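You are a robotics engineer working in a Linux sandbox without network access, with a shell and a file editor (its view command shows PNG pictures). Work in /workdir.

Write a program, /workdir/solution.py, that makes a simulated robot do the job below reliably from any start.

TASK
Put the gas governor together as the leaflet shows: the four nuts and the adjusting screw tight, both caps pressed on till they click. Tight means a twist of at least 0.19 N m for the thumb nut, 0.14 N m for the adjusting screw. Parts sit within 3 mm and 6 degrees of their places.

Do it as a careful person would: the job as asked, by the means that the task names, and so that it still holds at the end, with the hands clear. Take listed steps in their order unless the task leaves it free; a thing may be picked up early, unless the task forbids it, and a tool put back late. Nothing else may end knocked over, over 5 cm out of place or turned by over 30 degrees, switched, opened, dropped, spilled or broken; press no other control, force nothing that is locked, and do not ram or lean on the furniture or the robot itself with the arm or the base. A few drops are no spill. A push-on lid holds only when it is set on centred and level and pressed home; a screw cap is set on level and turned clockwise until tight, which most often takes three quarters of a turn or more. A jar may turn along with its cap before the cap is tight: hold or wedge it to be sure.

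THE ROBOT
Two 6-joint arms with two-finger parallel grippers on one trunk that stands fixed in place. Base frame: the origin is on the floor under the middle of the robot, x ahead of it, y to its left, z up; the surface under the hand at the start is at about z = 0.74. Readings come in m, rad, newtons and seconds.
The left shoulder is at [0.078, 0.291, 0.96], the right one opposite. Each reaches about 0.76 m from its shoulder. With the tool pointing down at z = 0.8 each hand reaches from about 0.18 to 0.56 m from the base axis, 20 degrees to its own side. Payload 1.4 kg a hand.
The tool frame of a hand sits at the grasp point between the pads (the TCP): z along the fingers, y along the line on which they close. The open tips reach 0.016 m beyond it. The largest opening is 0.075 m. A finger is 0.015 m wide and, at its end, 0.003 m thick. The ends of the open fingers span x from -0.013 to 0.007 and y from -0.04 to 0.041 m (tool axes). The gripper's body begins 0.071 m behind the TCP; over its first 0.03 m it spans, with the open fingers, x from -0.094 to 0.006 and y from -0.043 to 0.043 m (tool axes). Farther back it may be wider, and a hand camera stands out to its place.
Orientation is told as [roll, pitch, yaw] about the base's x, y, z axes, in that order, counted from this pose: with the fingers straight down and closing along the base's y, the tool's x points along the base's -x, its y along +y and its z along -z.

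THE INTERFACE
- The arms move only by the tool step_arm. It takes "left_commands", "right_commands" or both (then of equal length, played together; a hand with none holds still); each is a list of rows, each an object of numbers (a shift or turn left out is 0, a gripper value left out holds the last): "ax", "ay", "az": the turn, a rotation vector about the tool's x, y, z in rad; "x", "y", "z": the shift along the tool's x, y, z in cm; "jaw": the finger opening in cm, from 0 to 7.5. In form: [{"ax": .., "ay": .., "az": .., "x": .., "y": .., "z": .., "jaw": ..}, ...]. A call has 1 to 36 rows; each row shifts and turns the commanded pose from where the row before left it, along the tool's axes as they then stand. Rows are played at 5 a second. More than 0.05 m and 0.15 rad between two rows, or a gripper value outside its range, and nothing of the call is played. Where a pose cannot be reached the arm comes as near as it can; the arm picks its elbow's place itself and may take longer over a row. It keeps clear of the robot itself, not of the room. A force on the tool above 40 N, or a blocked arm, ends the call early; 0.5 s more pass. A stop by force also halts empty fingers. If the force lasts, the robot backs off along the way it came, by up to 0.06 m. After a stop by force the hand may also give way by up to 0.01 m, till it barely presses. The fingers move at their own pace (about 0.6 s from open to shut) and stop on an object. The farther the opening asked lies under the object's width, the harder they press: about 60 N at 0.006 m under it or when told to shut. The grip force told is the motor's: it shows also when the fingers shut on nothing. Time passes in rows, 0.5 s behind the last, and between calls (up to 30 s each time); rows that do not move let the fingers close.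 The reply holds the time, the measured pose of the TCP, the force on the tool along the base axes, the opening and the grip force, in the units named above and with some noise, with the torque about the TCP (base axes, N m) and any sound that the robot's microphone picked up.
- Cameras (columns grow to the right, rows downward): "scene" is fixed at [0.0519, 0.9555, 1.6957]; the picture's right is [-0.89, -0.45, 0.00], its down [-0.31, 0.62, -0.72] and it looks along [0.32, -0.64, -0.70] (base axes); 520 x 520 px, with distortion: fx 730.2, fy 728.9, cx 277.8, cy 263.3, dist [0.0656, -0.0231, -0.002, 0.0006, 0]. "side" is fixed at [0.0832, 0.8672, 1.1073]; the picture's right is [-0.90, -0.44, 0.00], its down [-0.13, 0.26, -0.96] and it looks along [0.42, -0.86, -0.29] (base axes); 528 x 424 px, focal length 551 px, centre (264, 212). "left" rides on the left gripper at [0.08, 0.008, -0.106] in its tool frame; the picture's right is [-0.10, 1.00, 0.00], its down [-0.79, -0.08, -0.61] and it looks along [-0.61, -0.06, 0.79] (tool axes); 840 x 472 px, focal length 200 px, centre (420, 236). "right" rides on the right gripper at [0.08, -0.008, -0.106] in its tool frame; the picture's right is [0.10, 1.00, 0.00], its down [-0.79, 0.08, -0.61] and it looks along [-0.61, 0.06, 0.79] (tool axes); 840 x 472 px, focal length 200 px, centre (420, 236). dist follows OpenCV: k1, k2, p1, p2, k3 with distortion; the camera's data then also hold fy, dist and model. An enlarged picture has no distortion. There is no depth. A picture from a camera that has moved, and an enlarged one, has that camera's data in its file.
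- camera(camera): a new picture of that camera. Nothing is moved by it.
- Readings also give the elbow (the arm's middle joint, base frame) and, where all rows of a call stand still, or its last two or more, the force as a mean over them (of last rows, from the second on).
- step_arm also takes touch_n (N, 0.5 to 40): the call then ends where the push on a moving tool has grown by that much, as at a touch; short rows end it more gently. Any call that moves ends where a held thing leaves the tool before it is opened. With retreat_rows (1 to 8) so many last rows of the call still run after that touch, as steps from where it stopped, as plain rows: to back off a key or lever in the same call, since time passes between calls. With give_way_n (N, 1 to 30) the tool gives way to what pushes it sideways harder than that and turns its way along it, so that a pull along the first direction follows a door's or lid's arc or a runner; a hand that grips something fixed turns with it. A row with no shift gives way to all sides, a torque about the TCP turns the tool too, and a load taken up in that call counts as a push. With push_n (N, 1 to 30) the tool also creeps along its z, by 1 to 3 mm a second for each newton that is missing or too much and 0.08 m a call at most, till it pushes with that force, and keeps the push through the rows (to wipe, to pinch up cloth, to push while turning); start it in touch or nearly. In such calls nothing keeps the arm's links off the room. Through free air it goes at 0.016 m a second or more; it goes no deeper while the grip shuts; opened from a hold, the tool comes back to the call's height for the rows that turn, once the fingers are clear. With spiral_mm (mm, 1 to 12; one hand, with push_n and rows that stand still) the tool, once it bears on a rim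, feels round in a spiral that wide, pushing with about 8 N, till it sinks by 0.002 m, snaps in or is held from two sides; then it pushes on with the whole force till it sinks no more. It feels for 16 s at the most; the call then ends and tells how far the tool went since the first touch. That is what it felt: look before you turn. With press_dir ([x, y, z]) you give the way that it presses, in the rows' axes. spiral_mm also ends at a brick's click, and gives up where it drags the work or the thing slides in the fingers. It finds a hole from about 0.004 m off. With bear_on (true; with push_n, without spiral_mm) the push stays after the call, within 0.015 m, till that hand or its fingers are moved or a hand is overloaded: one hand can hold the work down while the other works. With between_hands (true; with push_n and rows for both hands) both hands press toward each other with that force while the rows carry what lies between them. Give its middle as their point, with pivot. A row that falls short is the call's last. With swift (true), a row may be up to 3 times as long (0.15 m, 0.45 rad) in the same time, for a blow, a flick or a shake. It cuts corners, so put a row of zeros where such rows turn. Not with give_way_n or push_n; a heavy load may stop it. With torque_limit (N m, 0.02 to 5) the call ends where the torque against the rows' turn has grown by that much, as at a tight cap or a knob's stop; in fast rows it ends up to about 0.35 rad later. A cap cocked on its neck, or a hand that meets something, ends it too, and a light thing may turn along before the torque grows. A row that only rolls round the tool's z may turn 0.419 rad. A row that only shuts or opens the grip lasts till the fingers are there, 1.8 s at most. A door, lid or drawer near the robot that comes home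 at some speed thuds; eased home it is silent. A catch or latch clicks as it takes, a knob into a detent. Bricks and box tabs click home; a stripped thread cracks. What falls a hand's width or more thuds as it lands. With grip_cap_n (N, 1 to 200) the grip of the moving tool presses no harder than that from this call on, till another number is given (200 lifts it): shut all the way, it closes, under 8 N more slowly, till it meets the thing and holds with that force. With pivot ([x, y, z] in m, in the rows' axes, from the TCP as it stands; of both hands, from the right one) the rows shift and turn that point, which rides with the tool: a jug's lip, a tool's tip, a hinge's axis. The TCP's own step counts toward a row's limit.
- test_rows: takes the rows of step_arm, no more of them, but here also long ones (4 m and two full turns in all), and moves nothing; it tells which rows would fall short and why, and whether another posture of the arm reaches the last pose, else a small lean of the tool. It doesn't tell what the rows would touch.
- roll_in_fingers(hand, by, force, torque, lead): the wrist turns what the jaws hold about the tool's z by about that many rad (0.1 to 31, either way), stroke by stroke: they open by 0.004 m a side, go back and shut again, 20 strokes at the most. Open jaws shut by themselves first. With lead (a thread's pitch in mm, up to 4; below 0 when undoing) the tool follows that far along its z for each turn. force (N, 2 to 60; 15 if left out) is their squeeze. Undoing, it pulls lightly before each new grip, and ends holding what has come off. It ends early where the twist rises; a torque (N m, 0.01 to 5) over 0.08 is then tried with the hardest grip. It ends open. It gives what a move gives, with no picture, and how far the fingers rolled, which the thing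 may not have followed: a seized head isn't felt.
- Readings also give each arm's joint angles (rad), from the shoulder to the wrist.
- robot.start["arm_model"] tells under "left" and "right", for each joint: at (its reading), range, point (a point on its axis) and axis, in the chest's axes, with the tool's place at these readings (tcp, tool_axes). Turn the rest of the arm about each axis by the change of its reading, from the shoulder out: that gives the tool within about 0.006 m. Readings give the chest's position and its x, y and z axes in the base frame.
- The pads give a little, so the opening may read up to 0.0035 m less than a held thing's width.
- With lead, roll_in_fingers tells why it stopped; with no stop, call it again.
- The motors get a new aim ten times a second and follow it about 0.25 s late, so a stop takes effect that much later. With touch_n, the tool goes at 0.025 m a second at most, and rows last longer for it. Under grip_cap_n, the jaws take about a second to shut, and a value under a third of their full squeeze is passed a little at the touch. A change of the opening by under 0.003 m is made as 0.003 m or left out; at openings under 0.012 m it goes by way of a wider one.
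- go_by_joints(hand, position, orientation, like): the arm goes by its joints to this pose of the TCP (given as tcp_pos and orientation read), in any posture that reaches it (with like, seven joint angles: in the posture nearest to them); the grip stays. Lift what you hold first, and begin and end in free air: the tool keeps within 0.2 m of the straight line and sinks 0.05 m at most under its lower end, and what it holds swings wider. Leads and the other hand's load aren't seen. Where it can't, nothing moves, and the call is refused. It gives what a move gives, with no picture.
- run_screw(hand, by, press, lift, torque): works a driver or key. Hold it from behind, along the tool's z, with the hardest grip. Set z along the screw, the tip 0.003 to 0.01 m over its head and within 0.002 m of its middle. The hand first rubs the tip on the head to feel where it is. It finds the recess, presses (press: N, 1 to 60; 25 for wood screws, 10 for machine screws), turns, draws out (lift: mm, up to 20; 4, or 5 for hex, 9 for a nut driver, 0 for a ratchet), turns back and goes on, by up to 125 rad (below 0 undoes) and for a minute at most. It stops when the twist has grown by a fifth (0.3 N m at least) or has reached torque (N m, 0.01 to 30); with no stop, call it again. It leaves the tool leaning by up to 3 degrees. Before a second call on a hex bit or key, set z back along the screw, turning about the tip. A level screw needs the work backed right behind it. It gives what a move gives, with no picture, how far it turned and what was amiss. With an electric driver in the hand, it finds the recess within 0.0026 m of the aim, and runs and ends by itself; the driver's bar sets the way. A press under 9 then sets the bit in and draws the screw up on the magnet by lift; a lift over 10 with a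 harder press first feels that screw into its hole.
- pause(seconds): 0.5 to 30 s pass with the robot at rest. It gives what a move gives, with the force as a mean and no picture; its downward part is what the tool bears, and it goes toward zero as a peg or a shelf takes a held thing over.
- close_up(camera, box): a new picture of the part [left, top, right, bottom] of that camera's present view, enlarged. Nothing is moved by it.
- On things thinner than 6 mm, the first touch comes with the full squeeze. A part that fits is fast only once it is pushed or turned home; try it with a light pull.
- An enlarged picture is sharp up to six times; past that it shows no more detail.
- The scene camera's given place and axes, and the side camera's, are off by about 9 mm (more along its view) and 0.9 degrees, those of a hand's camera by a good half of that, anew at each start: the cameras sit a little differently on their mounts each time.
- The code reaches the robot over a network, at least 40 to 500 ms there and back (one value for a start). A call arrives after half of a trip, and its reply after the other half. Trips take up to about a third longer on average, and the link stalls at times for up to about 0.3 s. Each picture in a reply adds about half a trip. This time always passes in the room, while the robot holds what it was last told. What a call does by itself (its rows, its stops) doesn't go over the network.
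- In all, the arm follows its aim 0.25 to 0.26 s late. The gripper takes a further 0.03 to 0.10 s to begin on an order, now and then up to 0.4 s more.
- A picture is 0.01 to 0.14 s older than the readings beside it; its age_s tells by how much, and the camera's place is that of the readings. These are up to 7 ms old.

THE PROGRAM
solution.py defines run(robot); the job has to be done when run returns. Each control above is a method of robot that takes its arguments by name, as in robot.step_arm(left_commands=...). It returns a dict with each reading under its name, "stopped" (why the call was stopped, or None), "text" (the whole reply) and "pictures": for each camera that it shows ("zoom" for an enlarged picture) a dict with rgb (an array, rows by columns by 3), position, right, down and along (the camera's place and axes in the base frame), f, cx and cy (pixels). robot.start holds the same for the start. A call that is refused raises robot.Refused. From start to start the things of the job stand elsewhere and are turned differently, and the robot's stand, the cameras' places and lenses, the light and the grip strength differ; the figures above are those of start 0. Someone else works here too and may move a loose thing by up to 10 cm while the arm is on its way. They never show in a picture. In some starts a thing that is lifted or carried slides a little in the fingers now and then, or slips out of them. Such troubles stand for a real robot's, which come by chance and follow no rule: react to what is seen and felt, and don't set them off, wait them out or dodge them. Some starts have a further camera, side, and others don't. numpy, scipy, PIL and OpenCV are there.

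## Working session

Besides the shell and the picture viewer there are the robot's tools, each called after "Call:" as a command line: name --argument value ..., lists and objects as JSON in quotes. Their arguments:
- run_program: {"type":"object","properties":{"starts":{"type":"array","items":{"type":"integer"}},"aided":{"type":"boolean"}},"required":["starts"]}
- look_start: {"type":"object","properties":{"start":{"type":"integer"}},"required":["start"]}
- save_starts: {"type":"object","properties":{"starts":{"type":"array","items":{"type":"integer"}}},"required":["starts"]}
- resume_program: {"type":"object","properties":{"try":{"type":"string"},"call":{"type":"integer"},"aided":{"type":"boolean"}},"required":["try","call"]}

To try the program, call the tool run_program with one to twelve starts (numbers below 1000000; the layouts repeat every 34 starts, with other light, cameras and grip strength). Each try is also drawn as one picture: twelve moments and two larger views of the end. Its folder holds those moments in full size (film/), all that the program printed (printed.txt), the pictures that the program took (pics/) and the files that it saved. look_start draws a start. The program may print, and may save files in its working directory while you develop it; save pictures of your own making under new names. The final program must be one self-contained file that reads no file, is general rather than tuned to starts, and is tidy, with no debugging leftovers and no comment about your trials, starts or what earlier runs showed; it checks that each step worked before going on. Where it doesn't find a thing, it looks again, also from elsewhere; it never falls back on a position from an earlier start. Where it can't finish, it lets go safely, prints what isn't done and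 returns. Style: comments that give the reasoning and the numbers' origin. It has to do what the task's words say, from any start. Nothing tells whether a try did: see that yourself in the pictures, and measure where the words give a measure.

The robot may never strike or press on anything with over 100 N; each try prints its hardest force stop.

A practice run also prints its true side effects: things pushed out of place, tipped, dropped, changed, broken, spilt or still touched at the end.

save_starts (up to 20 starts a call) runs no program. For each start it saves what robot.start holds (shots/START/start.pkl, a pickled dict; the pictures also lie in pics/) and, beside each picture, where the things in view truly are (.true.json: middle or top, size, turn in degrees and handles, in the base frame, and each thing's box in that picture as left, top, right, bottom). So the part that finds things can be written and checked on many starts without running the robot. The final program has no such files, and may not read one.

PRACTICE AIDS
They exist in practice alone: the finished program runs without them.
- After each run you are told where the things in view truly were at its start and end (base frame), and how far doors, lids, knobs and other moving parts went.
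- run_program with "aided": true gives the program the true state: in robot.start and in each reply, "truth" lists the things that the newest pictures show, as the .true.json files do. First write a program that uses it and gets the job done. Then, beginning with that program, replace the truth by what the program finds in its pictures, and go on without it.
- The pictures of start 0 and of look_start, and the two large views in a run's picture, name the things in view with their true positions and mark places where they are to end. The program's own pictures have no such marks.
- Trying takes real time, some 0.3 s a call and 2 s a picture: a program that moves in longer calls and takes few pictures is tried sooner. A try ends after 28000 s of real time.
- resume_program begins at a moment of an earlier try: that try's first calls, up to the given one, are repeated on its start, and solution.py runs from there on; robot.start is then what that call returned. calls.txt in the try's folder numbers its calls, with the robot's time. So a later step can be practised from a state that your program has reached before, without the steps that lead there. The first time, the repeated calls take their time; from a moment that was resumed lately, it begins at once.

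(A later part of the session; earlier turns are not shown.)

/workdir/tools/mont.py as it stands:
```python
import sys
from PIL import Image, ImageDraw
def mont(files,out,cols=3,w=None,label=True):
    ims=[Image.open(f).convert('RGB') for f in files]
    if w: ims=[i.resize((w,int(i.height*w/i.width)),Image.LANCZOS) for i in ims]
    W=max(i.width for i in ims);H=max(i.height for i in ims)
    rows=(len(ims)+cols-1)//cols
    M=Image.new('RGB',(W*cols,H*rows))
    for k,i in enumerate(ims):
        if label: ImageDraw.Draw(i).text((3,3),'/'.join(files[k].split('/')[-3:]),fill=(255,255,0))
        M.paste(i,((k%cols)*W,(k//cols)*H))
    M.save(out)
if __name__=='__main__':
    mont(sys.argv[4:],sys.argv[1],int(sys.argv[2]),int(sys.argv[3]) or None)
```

```bash
cd /workdir; for s in 24 26 60 30; do echo == $s; awk '/quarters/{f=1} f' runs/066_start$s/log.txt | grep -v 'lower\|^surveyed' | grep -v 'examine.* 0\.[5-9][0-9]/' | grep -v 'observe.* 0\.[6-9][0-9]/' | grep -v 'inspect.* 0\.[6-9][0-9]/' | cut -c1-130; done; python3 tools/mont.py view/a.jpg 2 760 runs/066_start{24,26,60,30}/map.png
```

```text
== 24
quarters [10.36  9.31 12.73  9.21]
  over 120 [464.84 202.32 967.92] [306.18 559.26 968.00] [123.30  10.91  88.60]
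  face [194.58 458.48] 168 0 30
  face [212.34 372.19] 168 0 30
  no view of [162.26 330.66]
  face [415.32 319.02] 168 0.8 95
  no view of [151.00 282.67]
#25 examine valve spindle 0.25/71 [408.69  74.45 739.46   0.03   0.25   0.25]
  face [206.05  66.39] 168 0 30
  over 180 [ 248.22 -430.25 1028.00] [ 370.23 -123.62 1027.95] [-52.36 -54.18 176.06]
missing []
FETCH filter ring [193.50 457.86 740.00]
  over 180 [ 493.38 -123.94 1027.13] [ 250.00 -430.00 1028.00] [230.24 -60.38 -54.05]
t252 l shut p [194.31 455.86 775.18] F [ 0.50 -0.20  2.20] w35.2 g26 
FETCH thumb nut [209.00  65.53 740.00]
shift thumb nut [209.00  65.53] [245.00  55.00] 0 0 left 48
  over 40 [306.49 444.17 888.00] [214.52  71.55 882.71] [24.71 10.97 18.79]
#36 observe thumb nut 0.57/109 [ 0.91  0.63  0.09 -0.00]
t296 l shut p [212.84  72.78 760.85] F [0.10 0.30 0.90] w22.7 g27 
#39 observe thumb nut 0.37/52 [ 5.41 -7.34  0.58 -0.00]
#40 observe thumb nut 0.37/54 [ 5.29 -6.65  0.80  0.00]
t336 l shut p [250.00  50.22 760.69] F [ 1.30 -1.90  0.80] w22.7 g28 
FETCH test point cap [212.54 372.73 740.00]
shift test point cap [212.54 372.73] [350.00 370.00] 0 0 left 43
t373 l shut p [212.94 365.71 764.83] F [-0.50 -0.20  0.40] w14.1 g27 
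t413 l shut p [353.75 371.19 763.72] F [ 0.40 -0.80 -0.10] w14.1 g22 
FETCH spring [238.52 124.54 740.00]
t448 l shut p [237.88 123.76 777.65] F [-0.30  0.70 -0.20] w22.4 g22 
DONE
== 26
quarters [10.15  9.00 12.33  9.53]
  face [ 218.82 -254.91] 168 0 30
  face [ 573.40 -256.72] 168 0.8 95
  no view of [ 155.73 -360.73]
  no view of [ 144.00 -429.13]
  face [ 145.91 -471.03] 168 0 30
missing []
FETCH adjusting screw [ 145.91 -467.75  740.00]
shift adjusting screw [ 145.91 -467.75] [ 260.00 -515.00] 0 0 right -22
t222 r shut p [ 146.22 -469.56  773.24] F [1.40 1.50 0.00] w23.2 g28 
t256 r shut p [ 258.80 -516.04  768.69] F [-0.70  0.40  0.20] w23.2 g28 
FETCH thumb nut [ 216.51 -253.37  740.00]
t287 r shut p [ 210.61 -252.74  760.54] F [-0.20  0.90 -0.90] w22.7 g28 
DONE
== 60
quarters [10.17  9.05 12.33  9.59]
#19 examine test point cap 0.12/45 [342.13  50.35 740.28   0.04   0.08   0.12]
  face [ 218.67 -255.76] 168 0 30
  face [ 572.94 -256.97] 168 1.5 30
  face [ 145.54 -470.55] 168 0 30
missing []
FETCH adjusting screw [ 145.74 -467.06  740.00]
shift adjusting screw [ 145.74 -467.06] [ 260.00 -515.00] 0 0 right -22
t231 r shut p [ 145.74 -467.43  772.64] F [ 1.10 -1.50  0.30] w23.2 g27 
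t268 r shut p [ 260.53 -516.74  769.41] F [ 0.50 -0.20 -0.40] w23.2 g27 
FETCH thumb nut [ 216.51 -253.56  740.00]
t302 r shut p [ 210.67 -252.61  760.84] F [-0.70  0.90 -0.20] w22.7 g28 
DONE
== 30
quarters [12.38  9.08 10.43  9.15]
  face [215.52 190.41] 168 0 30
#24 examine dust cap 0.12/154 [732.70 -37.98 739.59   0.08   0.12   0.12]
missing []
FETCH filter ring [217.51 189.13 740.00]
t240 l shut p [216.36 186.93 775.17] F [ 0.10 -0.10  0.10] w34.8 g31 
FETCH thumb nut [244.62 -73.90 740.00]
#35 observe thumb nut 0.59/156 [-1.56 -5.97  6.14  0.00]
t274 l shut p [243.21 -81.23 766.21] F [ 0.80 -1.00  0.50] w23.4 g26 
DONE
```

View /workdir/view/a.jpg

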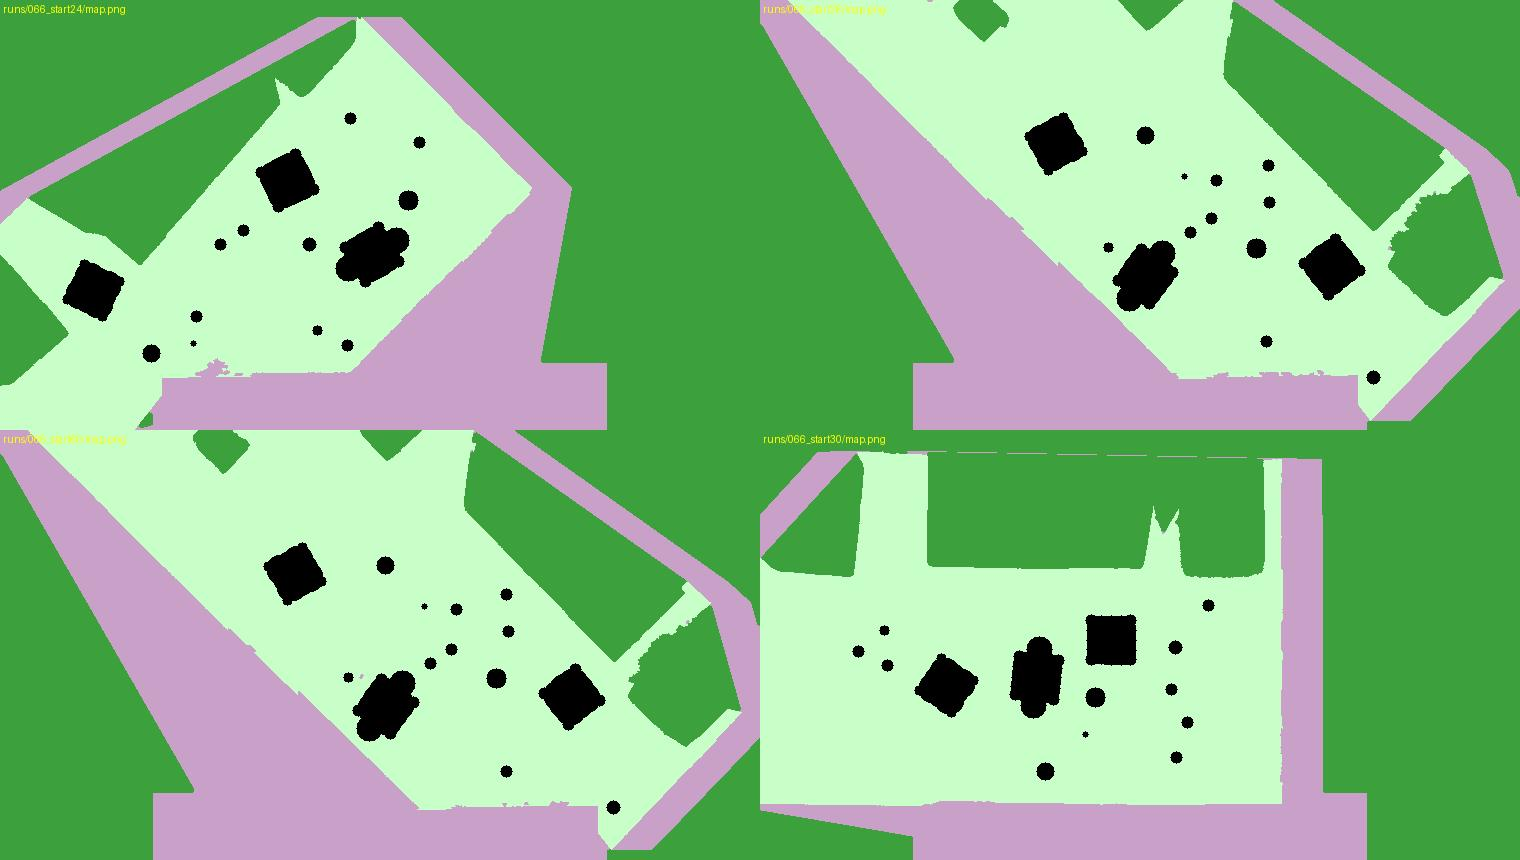

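```bash
cd /workdir; grep -A12 '#36 obs' runs/066_start24/log.txt | cut -c1-120; cd runs/066_start24/dbg; python3 ../../../tools/mont.py /workdir/view/a.jpg 3 600 035.jpg 036.jpg 038.jpg 039.jpg 040.jpg 041.jpg
```

```text
#36 observe thumb nut 0.57/109 [ 0.91  0.63  0.09 -0.00]
t293 l lower p [213.07  72.35 761.83] F [-0.10 -0.10  2.00] w36.2 g0 
t296 l shut p [212.84  72.78 760.85] F [0.10 0.30 0.90] w22.7 g27 
#37 inspect thumb nut 0.65/114 [-0.54  0.66 -0.23 -0.89 -0.47  0.99]
#38 inspect thumb nut 0.67/112 [-0.13  0.02  0.24  0.10 -0.21 -0.10]
t311 l lower p [245.24  61.62 759.30] F [-1.20  0.00 -0.40] w22.7 g27 stopped in row 8 (left hand): the force on the too
t312 l lower p [244.73  61.09 759.31] F [ 0.00  0.30 -1.50] w22.7 g26 stopped in row 2 (left hand): the force on the too
#39 observe thumb nut 0.37/52 [ 5.41 -7.34  0.58 -0.00]
#40 observe thumb nut 0.37/54 [ 5.29 -6.65  0.80  0.00]
#41 observe thumb nut 0.77/155 [-3.19  6.32  0.07 -0.00]
#42 observe thumb nut 0.78/155 [-0.37 -0.47  0.52 -0.00]
t332 l lower p [248.29  50.58 762.04] F [-0.60 -0.40  1.10] w35.8 g0 
t336 l shut p [250.00  50.22 760.69] F [ 1.30 -1.90  0.80] w22.7 g28 
```

View /workdir/view/a.jpg

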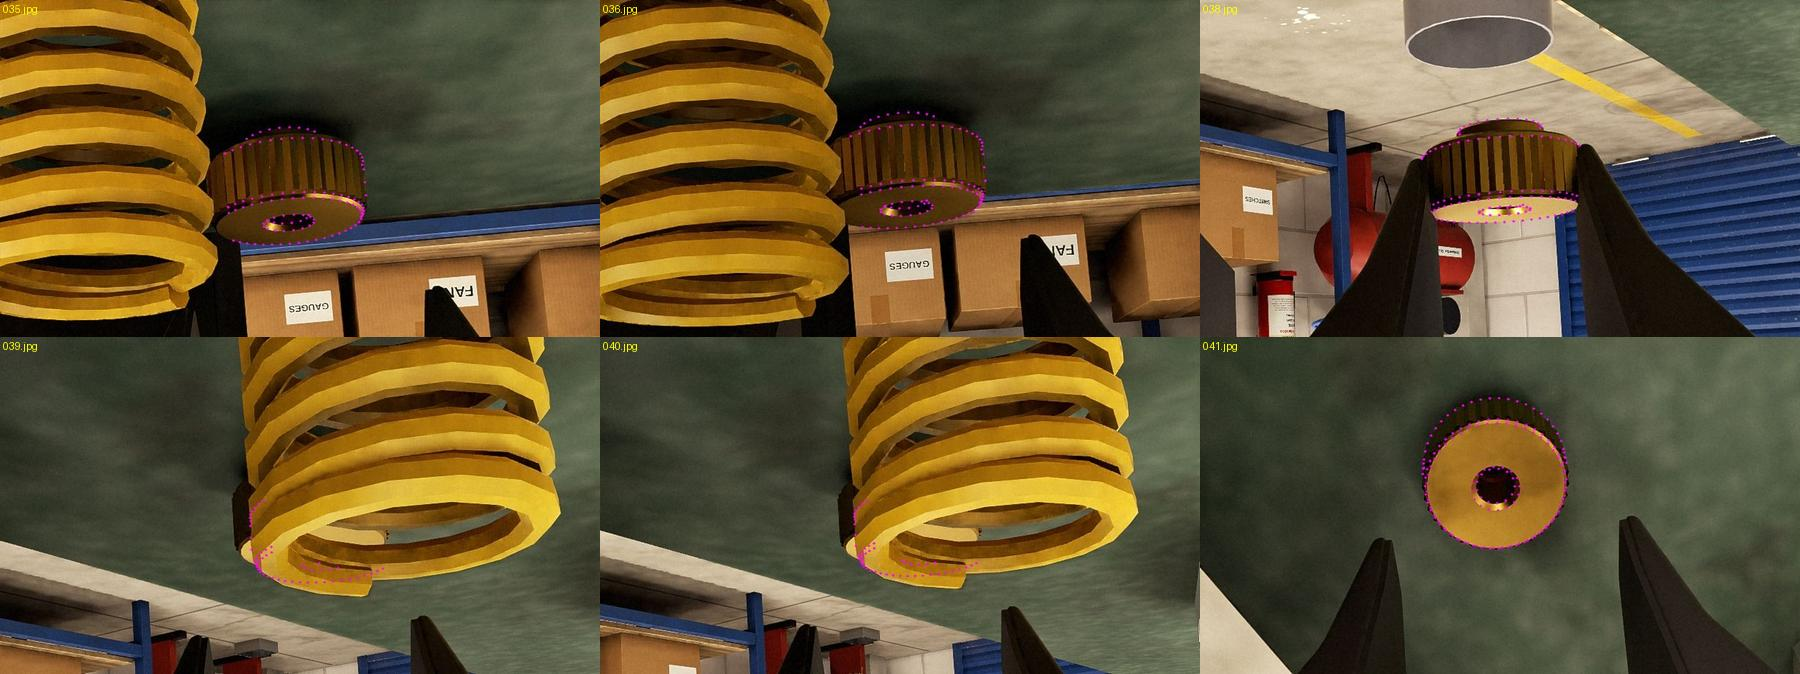

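```bash
cd /workdir && ls && wc -l src/* && ls runs | tail -20
```

```text
cases
dev
pics
runs
shots
solution.py
src
start0
tools
view
   116 src/10_geometry.py
   262 src/20_shapes.py
   200 src/30_fitting.py
   250 src/40_arm.py
   186 src/50_bench.py
   449 src/60_handling.py
   183 src/70_survey.py
   498 src/80_assembly.py
  2144 total
062_start150
062_start152
062_start153
063_start20
063_start21
063_start22
063_start23
063_start24
063_start25
063_start26
063_start27
063_start28
063_start29
063_start30
063_start31
065_start26
066_start24
066_start26
066_start30
066_start60
```

```bash
cd /workdir && cat src/10_geometry* src/20_shapes*
```

```text
"""Puts the gas governor together as its leaflet shows.

The arms' readings are some degrees off and the fits leave under a millimetre, so everything is done by
sight: outlines of the parts are fitted to the pictures of the hands' cameras. The program

1. finds the body, and calibrates both arms by looking at it from several sides;
2. maps the bench and finds the other parts;
3. moves the body, if need be, to where the hands can turn all four nuts;
4. fetches each part in turn, measures it in the fingers and the governor under it, sets it in, and checks it
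   by sight, height, twist or click.

A part that was moved, has slipped or has toppled is looked for and taken again.
"""
import itertools
import math
from contextlib import contextmanager

import cv2
import numpy as np
from scipy import ndimage
from scipy.optimize import least_squares

# Lengths are in mm and angles in rad throughout; the robot's m and cm are converted in Arm.
TABLE = 740.0  # height of the bench, from the task
UP = np.array([0.0, 0.0, 1.0])


class Trouble(Exception):
    """A step did not work out."""


# ---------------------------------------------------------------- rigid motions

def rotation(vector):
    return cv2.Rodrigues(np.asarray(vector, float))[0]


def rotvec(matrix):
    """Rotation vector of a matrix; OpenCV's own rounds small turns off to zero."""
    axis = 0.5 * np.array([matrix[2, 1] - matrix[1, 2], matrix[0, 2] - matrix[2, 0], matrix[1, 0] - matrix[0, 1]])
    sine, cosine = np.linalg.norm(axis), 0.5 * (np.trace(matrix) - 1)
    if cosine < -0.9:
        return cv2.Rodrigues(np.ascontiguousarray(matrix))[0].ravel()
    return axis * (math.atan2(sine, cosine) / sine if sine > 1e-9 else 1.0)


def about_z(angle):
    return rotation([0, 0, angle])


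def unit(v):
    v = np.asarray(v, float)
    return v / (np.linalg.norm(v, axis=-1, keepdims=True) + 1e-12)


def wrap(angle, period=2 * math.pi):
    return (angle + period / 2) % period - period / 2


def circle(radius, n=24):
    angles = np.arange(n) * 2 * math.pi / n
    return radius * np.c_[np.cos(angles), np.sin(angles), np.zeros(n)]


def orthonormal(matrix):
    u, _, v = np.linalg.svd(np.array(matrix, float))
    return u @ v


class Pose:
    """A frame: axes R (columns) and origin t. `a @ b` chains frames or maps points."""

    def __init__(self, t=(0, 0, 0), R=None):
        self.t = np.array(t, float)
        self.R = np.eye(3) if R is None else np.array(R, float)

    def __matmul__(self, other):
        if isinstance(other, Pose):
            return Pose(self.R @ other.t + self.t, self.R @ other.R)
        return np.asarray(other, float) @ self.R.T + self.t

    def inv(self):
        return Pose(-self.R.T @ self.t, self.R.T)

    def moved(self, shift):
        return Pose(self.t + shift, self.R)

    def raised(self, height):
        return self.moved(UP * height)

    @property
    def yaw(self):
        return math.atan2(self.R[1, 0] - self.R[0, 1], self.R[0, 0] + self.R[1, 1])

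    @property
    def azimuth(self):
        """The way that its z leans."""
        return math.atan2(self.R[1, 2], self.R[0, 2])

    @property
    def lean(self):
        return math.acos(np.clip(self.R[2, 2], -1, 1))


def standing(xy, yaw=0.0):
    return Pose([xy[0], xy[1], TABLE], about_z(yaw))


def pointing_down(heading, tilt=0.0):
    """Tool axes with the camera looking along `heading`, the fingers leaning that way by `tilt`."""
    return about_z(heading) @ rotation([0, -tilt, 0]) @ np.diag([-1.0, 1.0, -1.0])


def heading_of(tool):
    return math.atan2(-tool.R[0, 1], tool.R[1, 1])


# ---------------------------------------------------------------- shapes
# All sizes were measured in enlarged pictures of the parts. A part's frame has its origin in the
# middle of its foot and z up its axis, the way it stands on the bench and sits in the governor.

SKIN = 0.2  # solids are shrunk by this much, so that an edge is not hidden by its own faces


class Shape:
    """Edges that show in pictures, and the solid that hides what lies behind it."""

    def __init__(self, radius, height, symmetry=0.0):
        self.radius, self.height, self.symmetry = radius, height, symmetry  # symmetry 0: round
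        self.edges, self.walls, self.solids = [], [], []
        self.beneath = []  # further edges, which show only from below
        self.posts = []  # upright cylinders (x, y, radius, top) that together wrap it

    @property
    def size(self):
        """Radius of the ball round its middle that holds it."""
        return math.hypot(self.radius, self.height / 2)

    @property
    def yaw_doubt(self):
        return 0.1 if self.symmetry else 1e-4

    def yaws(self, turn, step=0.05, lean=0.0):
        """The turns about the vertical that are worth trying, up to `turn` either way."""
        return np.arange(-turn, turn + step / 2, step) if self.symmetry or math.sin(lean) > 0.7 else [0.0]

    def doubts(self, pose, shift, lean):
        """Sigmas along its own axes when it is at rest: its height is known better than its place, and
        it turns only about the vertical."""
        up = abs(pose.R[2])
        return np.r_[shift * (1 - 0.6 * up), lean + 0.15 * up[:2], self.yaw_doubt]

    def leaning(self, lean):
        """Its pose with its axis leaning toward +x, its middle over the origin and its lowest point at z = 0."""
        lowest = min(0, *(z * math.cos(lean) - r * math.sin(lean) for _, _, r, z in self.posts))
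        return Pose([-self.height / 2 * math.sin(lean), 0, -lowest], rotation([0, lean, 0]))

    def line(self, a, b, spacing=3.0):
        a, b = np.array(a, float), np.array(b, float)
        n = max(2, round(np.linalg.norm(b - a) / spacing))
        along = 0.06 + 0.88 * (np.arange(n) + 0.5) / n
        self.edges.append(np.c_[a + along[:, None] * (b - a), np.tile(unit(b - a), (n, 1))])
        return self

    def polygon(self, corners, z, spacing=3.0):
        for a, b in zip(corners, np.roll(corners, -1, 0)):
            self.line([*a, z], [*b, z], spacing)
        return self

    def ring(self, r, z, at=(0, 0)):
        n = int(np.clip(4 * r, 12, 56))
        a = (np.arange(n) + 0.5) * 2 * np.pi / n
        c, s = np.cos(a), np.sin(a)
        self.edges.append(np.c_[at[0] + r * c, at[1] + r * s, np.full(n, z), -s, c, 0 * a])
        return self

    def turned(self, profile, bore=0.0, at=(0, 0), no_edge=()):
        """A round solid from its (radius, height) corners, bottom to top, with a bore through it."""
        radii, heights = np.array(profile, float).T
        for i, (r, z) in enumerate(profile):
            self.posts.append((*at, r, z))
            if i not in no_edge:
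                self.ring(r, z, at)
            if i and r == radii[i - 1] and z - heights[i - 1] > 3:
                self.walls.append((*at, r, heights[i - 1], z))
        if bore and 'bore' not in no_edge:
            self.ring(bore, heights[-1], at)
        steps = heights + 1e-4 * np.arange(len(heights))

        def solid(x, y, z):
            r = np.hypot(x - at[0], y - at[1])
            return (r < np.interp(z + SKIN, steps, radii, 0, 0) - SKIN) & (r > (bore + SKIN if bore else -1))
        self.solids.append(solid)
        return self

    def underside(self, *rings):
        """Rings (radius, height) that tell when a part is upside down."""
        self.beneath = [Shape(r, z).ring(r, z).edges[0] for r, z in rings]
        return self

    def plate(self, half, thickness, hole=0.0, hollow=lambda r, z: False):
        """A square with 6 mm cut off its corners, and holes for the studs."""
        cut = half - 6
        corners = [(half, cut), (cut, half), (-cut, half), (-half, cut),
                   (-half, -cut), (-cut, -half), (cut, -half), (half, -cut)]
        self.polygon(corners, thickness)
        self.posts += [(x * k, y * k, half - 39 * k + 1, thickness) for x, y in STUDS for k in (0.5, 1)]
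        self.posts.append((0, 0, half, thickness))
        if thickness > 3:
            self.polygon(corners, 0, 8.0)
        if thickness > 20:
            for corner in corners:
                self.line([*corner, 0], [*corner, thickness], 6.0)
        for stud in STUDS if hole else []:
            self.ring(hole, thickness, stud)
        self.solids.append(lambda x, y, z: (np.maximum(abs(x), abs(y)) < half - SKIN)
                           & (abs(x) + abs(y) < half + cut - SKIN) & (z > 0) & (z < thickness - SKIN)
                           & np.logical_not(hollow(np.hypot(x, y), z)))
        return self

    def plus(self, other, offset):
        """This shape with another one fixed to it."""
        dx, dy, dz = offset
        both = Shape(self.radius, max(self.height, dz + other.height), self.symmetry)
        both.edges = self.edges + [e + [dx, dy, dz, 0, 0, 0] for e in other.edges]
        both.walls = self.walls + [(x + dx, y + dy, r, a + dz, b + dz) for x, y, r, a, b in other.walls]
        both.posts = self.posts + [(x + dx, y + dy, r, top + dz) for x, y, r, top in other.posts]
        both.solids = self.solids + [lambda x, y, z: other.contains(np.stack([x - dx, y - dy, z - dz], -1))]
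        return both

    def squashed(self, along, factor):
        """This shape, made narrower in one direction."""
        narrow = np.eye(3) + (factor - 1) * np.outer(along, along)
        thin = Shape(self.radius, self.height, self.symmetry)
        thin.edges = [np.c_[e[:, :3] @ narrow, unit(e[:, 3:] @ narrow)] for e in self.edges]
        thin.solids = [lambda x, y, z: self.contains(np.stack([x, y, z], -1) @ np.linalg.inv(narrow))]
        return thin

    def contains(self, points):
        near = ((np.hypot(points[..., 0], points[..., 1]) < self.radius + 1)
                & (points[..., 2] > -1) & (points[..., 2] < self.height + 1))
        inside = np.zeros(near.shape, bool)
        x, y, z = points[near].T
        inside[near] = np.any([solid(x, y, z) for solid in self.solids], 0)
        return inside

    def blocks(self):
        """Points whose convex hull wraps it."""
        return [np.vstack(self.edges)[:, :3]]

    def outline(self, eye):
        """Points and directions of all edges, with the cylinders' flanks as seen from `eye`."""
        flanks = Shape(0, 0)
        for x, y, r, z0, z1 in self.walls:
            dx, dy = eye[0] - x, eye[1] - y
            half = math.acos(min(1.0, r / (math.hypot(dx, dy) + 1e-9)))
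            for a in math.atan2(dy, dx) + np.array([half, -half]):
                foot = x + r * math.cos(a), y + r * math.sin(a)
                flanks.line([*foot, z0], [*foot, z1], 2.2)
        rows = np.vstack(self.edges + flanks.edges + (self.beneath if eye[2] < 0 else []))
        return rows[:, :3], rows[:, 3:]


STUDS = [(39.0, 39.0), (-39.0, 39.0), (-39.0, -39.0), (39.0, -39.0)]
STUD_TOP = 70.0
NIPPLE = (64.0, 0.0)  # the test point, on the port along the body's +x
NIPPLE_TOP = 54.0


def body_shape():
    body = Shape(78, STUD_TOP, 2 * math.pi)
    body.plate(50, 46, hollow=lambda r, z: ((r < 33) & (z > 38 - SKIN)) | ((r < 19 + SKIN) & (z > 12)))
    recess = [(33 * math.cos(a), 33 * math.sin(a)) for a in np.arange(16) * math.pi / 8]
    body.polygon(recess, 46, 4.0).polygon(recess, 38, 4.0).ring(18.9, 38)
    for stud in STUDS:
        body.turned([(3, 46), (3, 68), (1.7, STUD_TOP)], at=stud, no_edge=(0, 1))
    hexagon = [(21 * math.cos(a), 20 + 21 * math.sin(a)) for a in np.arange(6) * math.pi / 3]
    for side in (1, -1):
        body.posts.append((56 * side, 0, 27, 38))
        for a, b in zip(hexagon, np.roll(hexagon, 1, 0)):
            body.line([50 * side, *a], [73.9 * side, *a], 4.0).line([73.9 * side, *a], [73.9 * side, *b], 4.0)
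    body.solids.append(lambda x, y, z: (abs(x) > 49) & (abs(x) < 73.9 - SKIN) & (abs(z - 20) < 18.2 - SKIN)
                       & (0.866 * abs(y) + 0.5 * abs(z - 20) < 18.2 - SKIN))
    return body.turned([(6.5, 38), (6.5, 42), (3.9, 42), (3.9, 52.5), (2.9, NIPPLE_TOP)], at=NIPPLE,
                       no_edge=(0, 1, 2, 3))


SHAPES = {
    'body': body_shape(),
    'filter ring': Shape(18.4, 33).turned([(18.4, 1.4), (18.4, 31.5), (18.05, 33)], bore=15.35,
                                          no_edge=(1, 'bore')).ring(14.05, 32.1),
    'valve spindle': Shape(13.5, 44).turned([(11.6, 0), (13.45, 1.9), (13.45, 5.8), (6.2, 5.8), (6.2, 33.8),
                                             (3.95, 33.8), (3.95, 41.4), (2.5, 44)]),
    'diaphragm': Shape(66, 19.5, math.pi / 2).plate(49.5, 2, hole=3.6).turned(
        [(13.4, 2), (13.4, 14), (7.9, 14), (7.9, 17.8), (6.45, 19.5)]),
    'spring': Shape(12, 38).turned([(11.55, 1.7), (11.55, 36.3)], bore=8.5),
    'spring button': Shape(13, 15).turned([(8, 0), (8, 5), (13, 5), (13, 13), (11.5, 15)],
                                          no_edge=(0, 1)).underside((6.8, 0)),
    'cover': Shape(67, 71, math.pi / 2).plate(50, 6, hole=3.3, hollow=lambda r, z: r < 15).turned(
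        [(34.8, 6), (17.85, 20.7), (17.85, 70.5)], bore=14.3),
    'thumb nut': Shape(12.6, 13).turned(
        [(6.5, 0), (6.5, 3), (11.6, 3), (12.6, 4.3), (12.6, 11.5), (12.1, 12.25), (11.75, 13)], bore=4.1,
        no_edge=(1, 2, 4)).ring(3.28, 12).underside((3.28, 1), (4.1, 0), (7.1, 0.6), (11.9, 3)),
    'adjusting screw': Shape(14.4, 25).turned([(13, 0), (14.4, 1.4), (14.4, 10.9), (12.6, 10.9), (12.6, 23),
                                               (12.15, 23.9), (11, 25)], no_edge=(3, 4)),
    'dust cap': Shape(21.6, 27).turned([(21.55, 0), (21.55, 25.4), (20, 27)]).underside((19.9, 0)),
    'test point cap': Shape(7.5, 18).turned([(7.5, 0.3), (7.5, 16), (6, 18)]).underside((5.1, 0)),
}


class Gripper:
    """The hand in the tool frame: two triangular plates, straight on the camera's side, and their slide."""

    TIP = 16.0
    THICKNESS = [0, 27, 61, 70], [2.7, 7.6, 20.6, 23]  # of a finger, by the height over its tip
    BACK = [0, 21, 46, 58, 66], [6.5, 22.4, 46.4, 64, 94]  # how far it reaches along -x there
    size, height = 86.0, -100.0  # a ball of this radius, half that far up, holds all that the camera sees of it

    def __init__(self, opening):
        self.half = opening / 2

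    def outline(self):
        drawn = Shape(45, 0)
        for side in (1, -1):
            outer = [(6, 2.64, 15), (5.74, 7.61, -11.5), (7.1, 20.6, -45)]
            inner = [(5, 0.19, 16), (-6.45, 0.17, 16), (-22.4, 0.18, -5), (-46.4, 2.15, -30)]
            apex = [(5.5, 1.0, 15.6), (5.5, 2.0, 15.6)]
            for chain, spacing in ((outer, 2.0), (inner, 2.5), (apex, 0.25)):
                points = [(x, side * (self.half + y), z) for x, y, z in chain]
                    drawn.line(a, b, spacing)
        return drawn

    def contains(self, points, margin=0.6):
        x, out, up = points[..., 0], abs(points[..., 1]) - self.half, self.TIP - points[..., 2]
        finger = ((up > -margin) & (out > 0.4 - margin) & (out < np.interp(up, *self.THICKNESS) + margin)
                  & (x < 6.3 + margin) & (x > -np.interp(up, *self.BACK) - margin))
        return finger | (up > 69 - margin) & (out < max(23, 45 - self.half) + margin) & (x < 8 + margin)

    def hull(self):
        """Points on the fingers, the slide, the wrist and the camera with its rod."""
        points = []
        for up in (0, 5, 10, 16, 23, 31, 40, 49, 58, 66):
            back, thickness = np.interp(up, *self.BACK), np.interp(up, *self.THICKNESS)
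            points += [(x, side * (self.half + out), self.TIP - up) for side in (1, -1) for out in (0, thickness)
                       for x in np.linspace(-back, 6, int(back / 12) + 3)]
        points += [(x, y, -68) for x in np.linspace(-94, 8, 8) for y in np.linspace(-48, 48, 7)]
        points += [(-44 + 50 * math.cos(a), 50 * math.sin(a), z) for a in np.arange(8) * math.pi / 4
                   for z in (-110, -170)]
        points += [(x, y, -112 + z) for x, z in ((20, 10), (45, 10), (65, 0), (76, 16), (87, 23), (98, 12), (109, 0))
                   for y in (-26, -9, 9, 26)]
        return np.array(points, float)

    def blocks(self):
        """The convex pieces that hide the view from the hand's camera: each finger, and all behind them."""
        points = self.hull()
        fingers = points[points[:, 2] > -60]
        slide = [(x, y, z) for x, z in ((8, -52), (-100, -48), (-100, -150), (8, -130)) for y in (-62, 62)]
        return fingers[fingers[:, 1] > 0], fingers[fingers[:, 1] < 0], np.array(slide, float)


# Two corners of the beam that carries the arms, and the arms' upright axes on it. It may overhang the bench.
BEAM = np.array([[-60.0, -440.0, 798.0], [160.0, 440.0, 858.0]])
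BASES = {'left': np.array([60.0, 300.0]), 'right': np.array([60.0, -300.0])}


def off_robot(points):
    """The least room that points have beside or above the beam, and beside the arms' feet of 60 mm radius."""
    points = np.c_[points[:, 0], abs(points[:, 1]), points[:, 2]]
    beyond = points - BEAM[1]
    beam = np.linalg.norm(np.maximum(beyond, 0), axis=1) + np.minimum(beyond.max(1), 0)
    return min(beam.min(), np.linalg.norm(points[:, :2] - BASES['left'], axis=1).min() - 60)


def behind_beam(eye, points, margin=0.0):
    """Which points the beam hides from an eye."""
    low, high = ((corner - eye) / (points - eye + 1e-9) for corner in (BEAM[0] - margin, BEAM[1] + margin))
    return np.maximum(np.minimum(low, high).max(-1), 0) < np.minimum(np.maximum(low, high).min(-1), 1)
```

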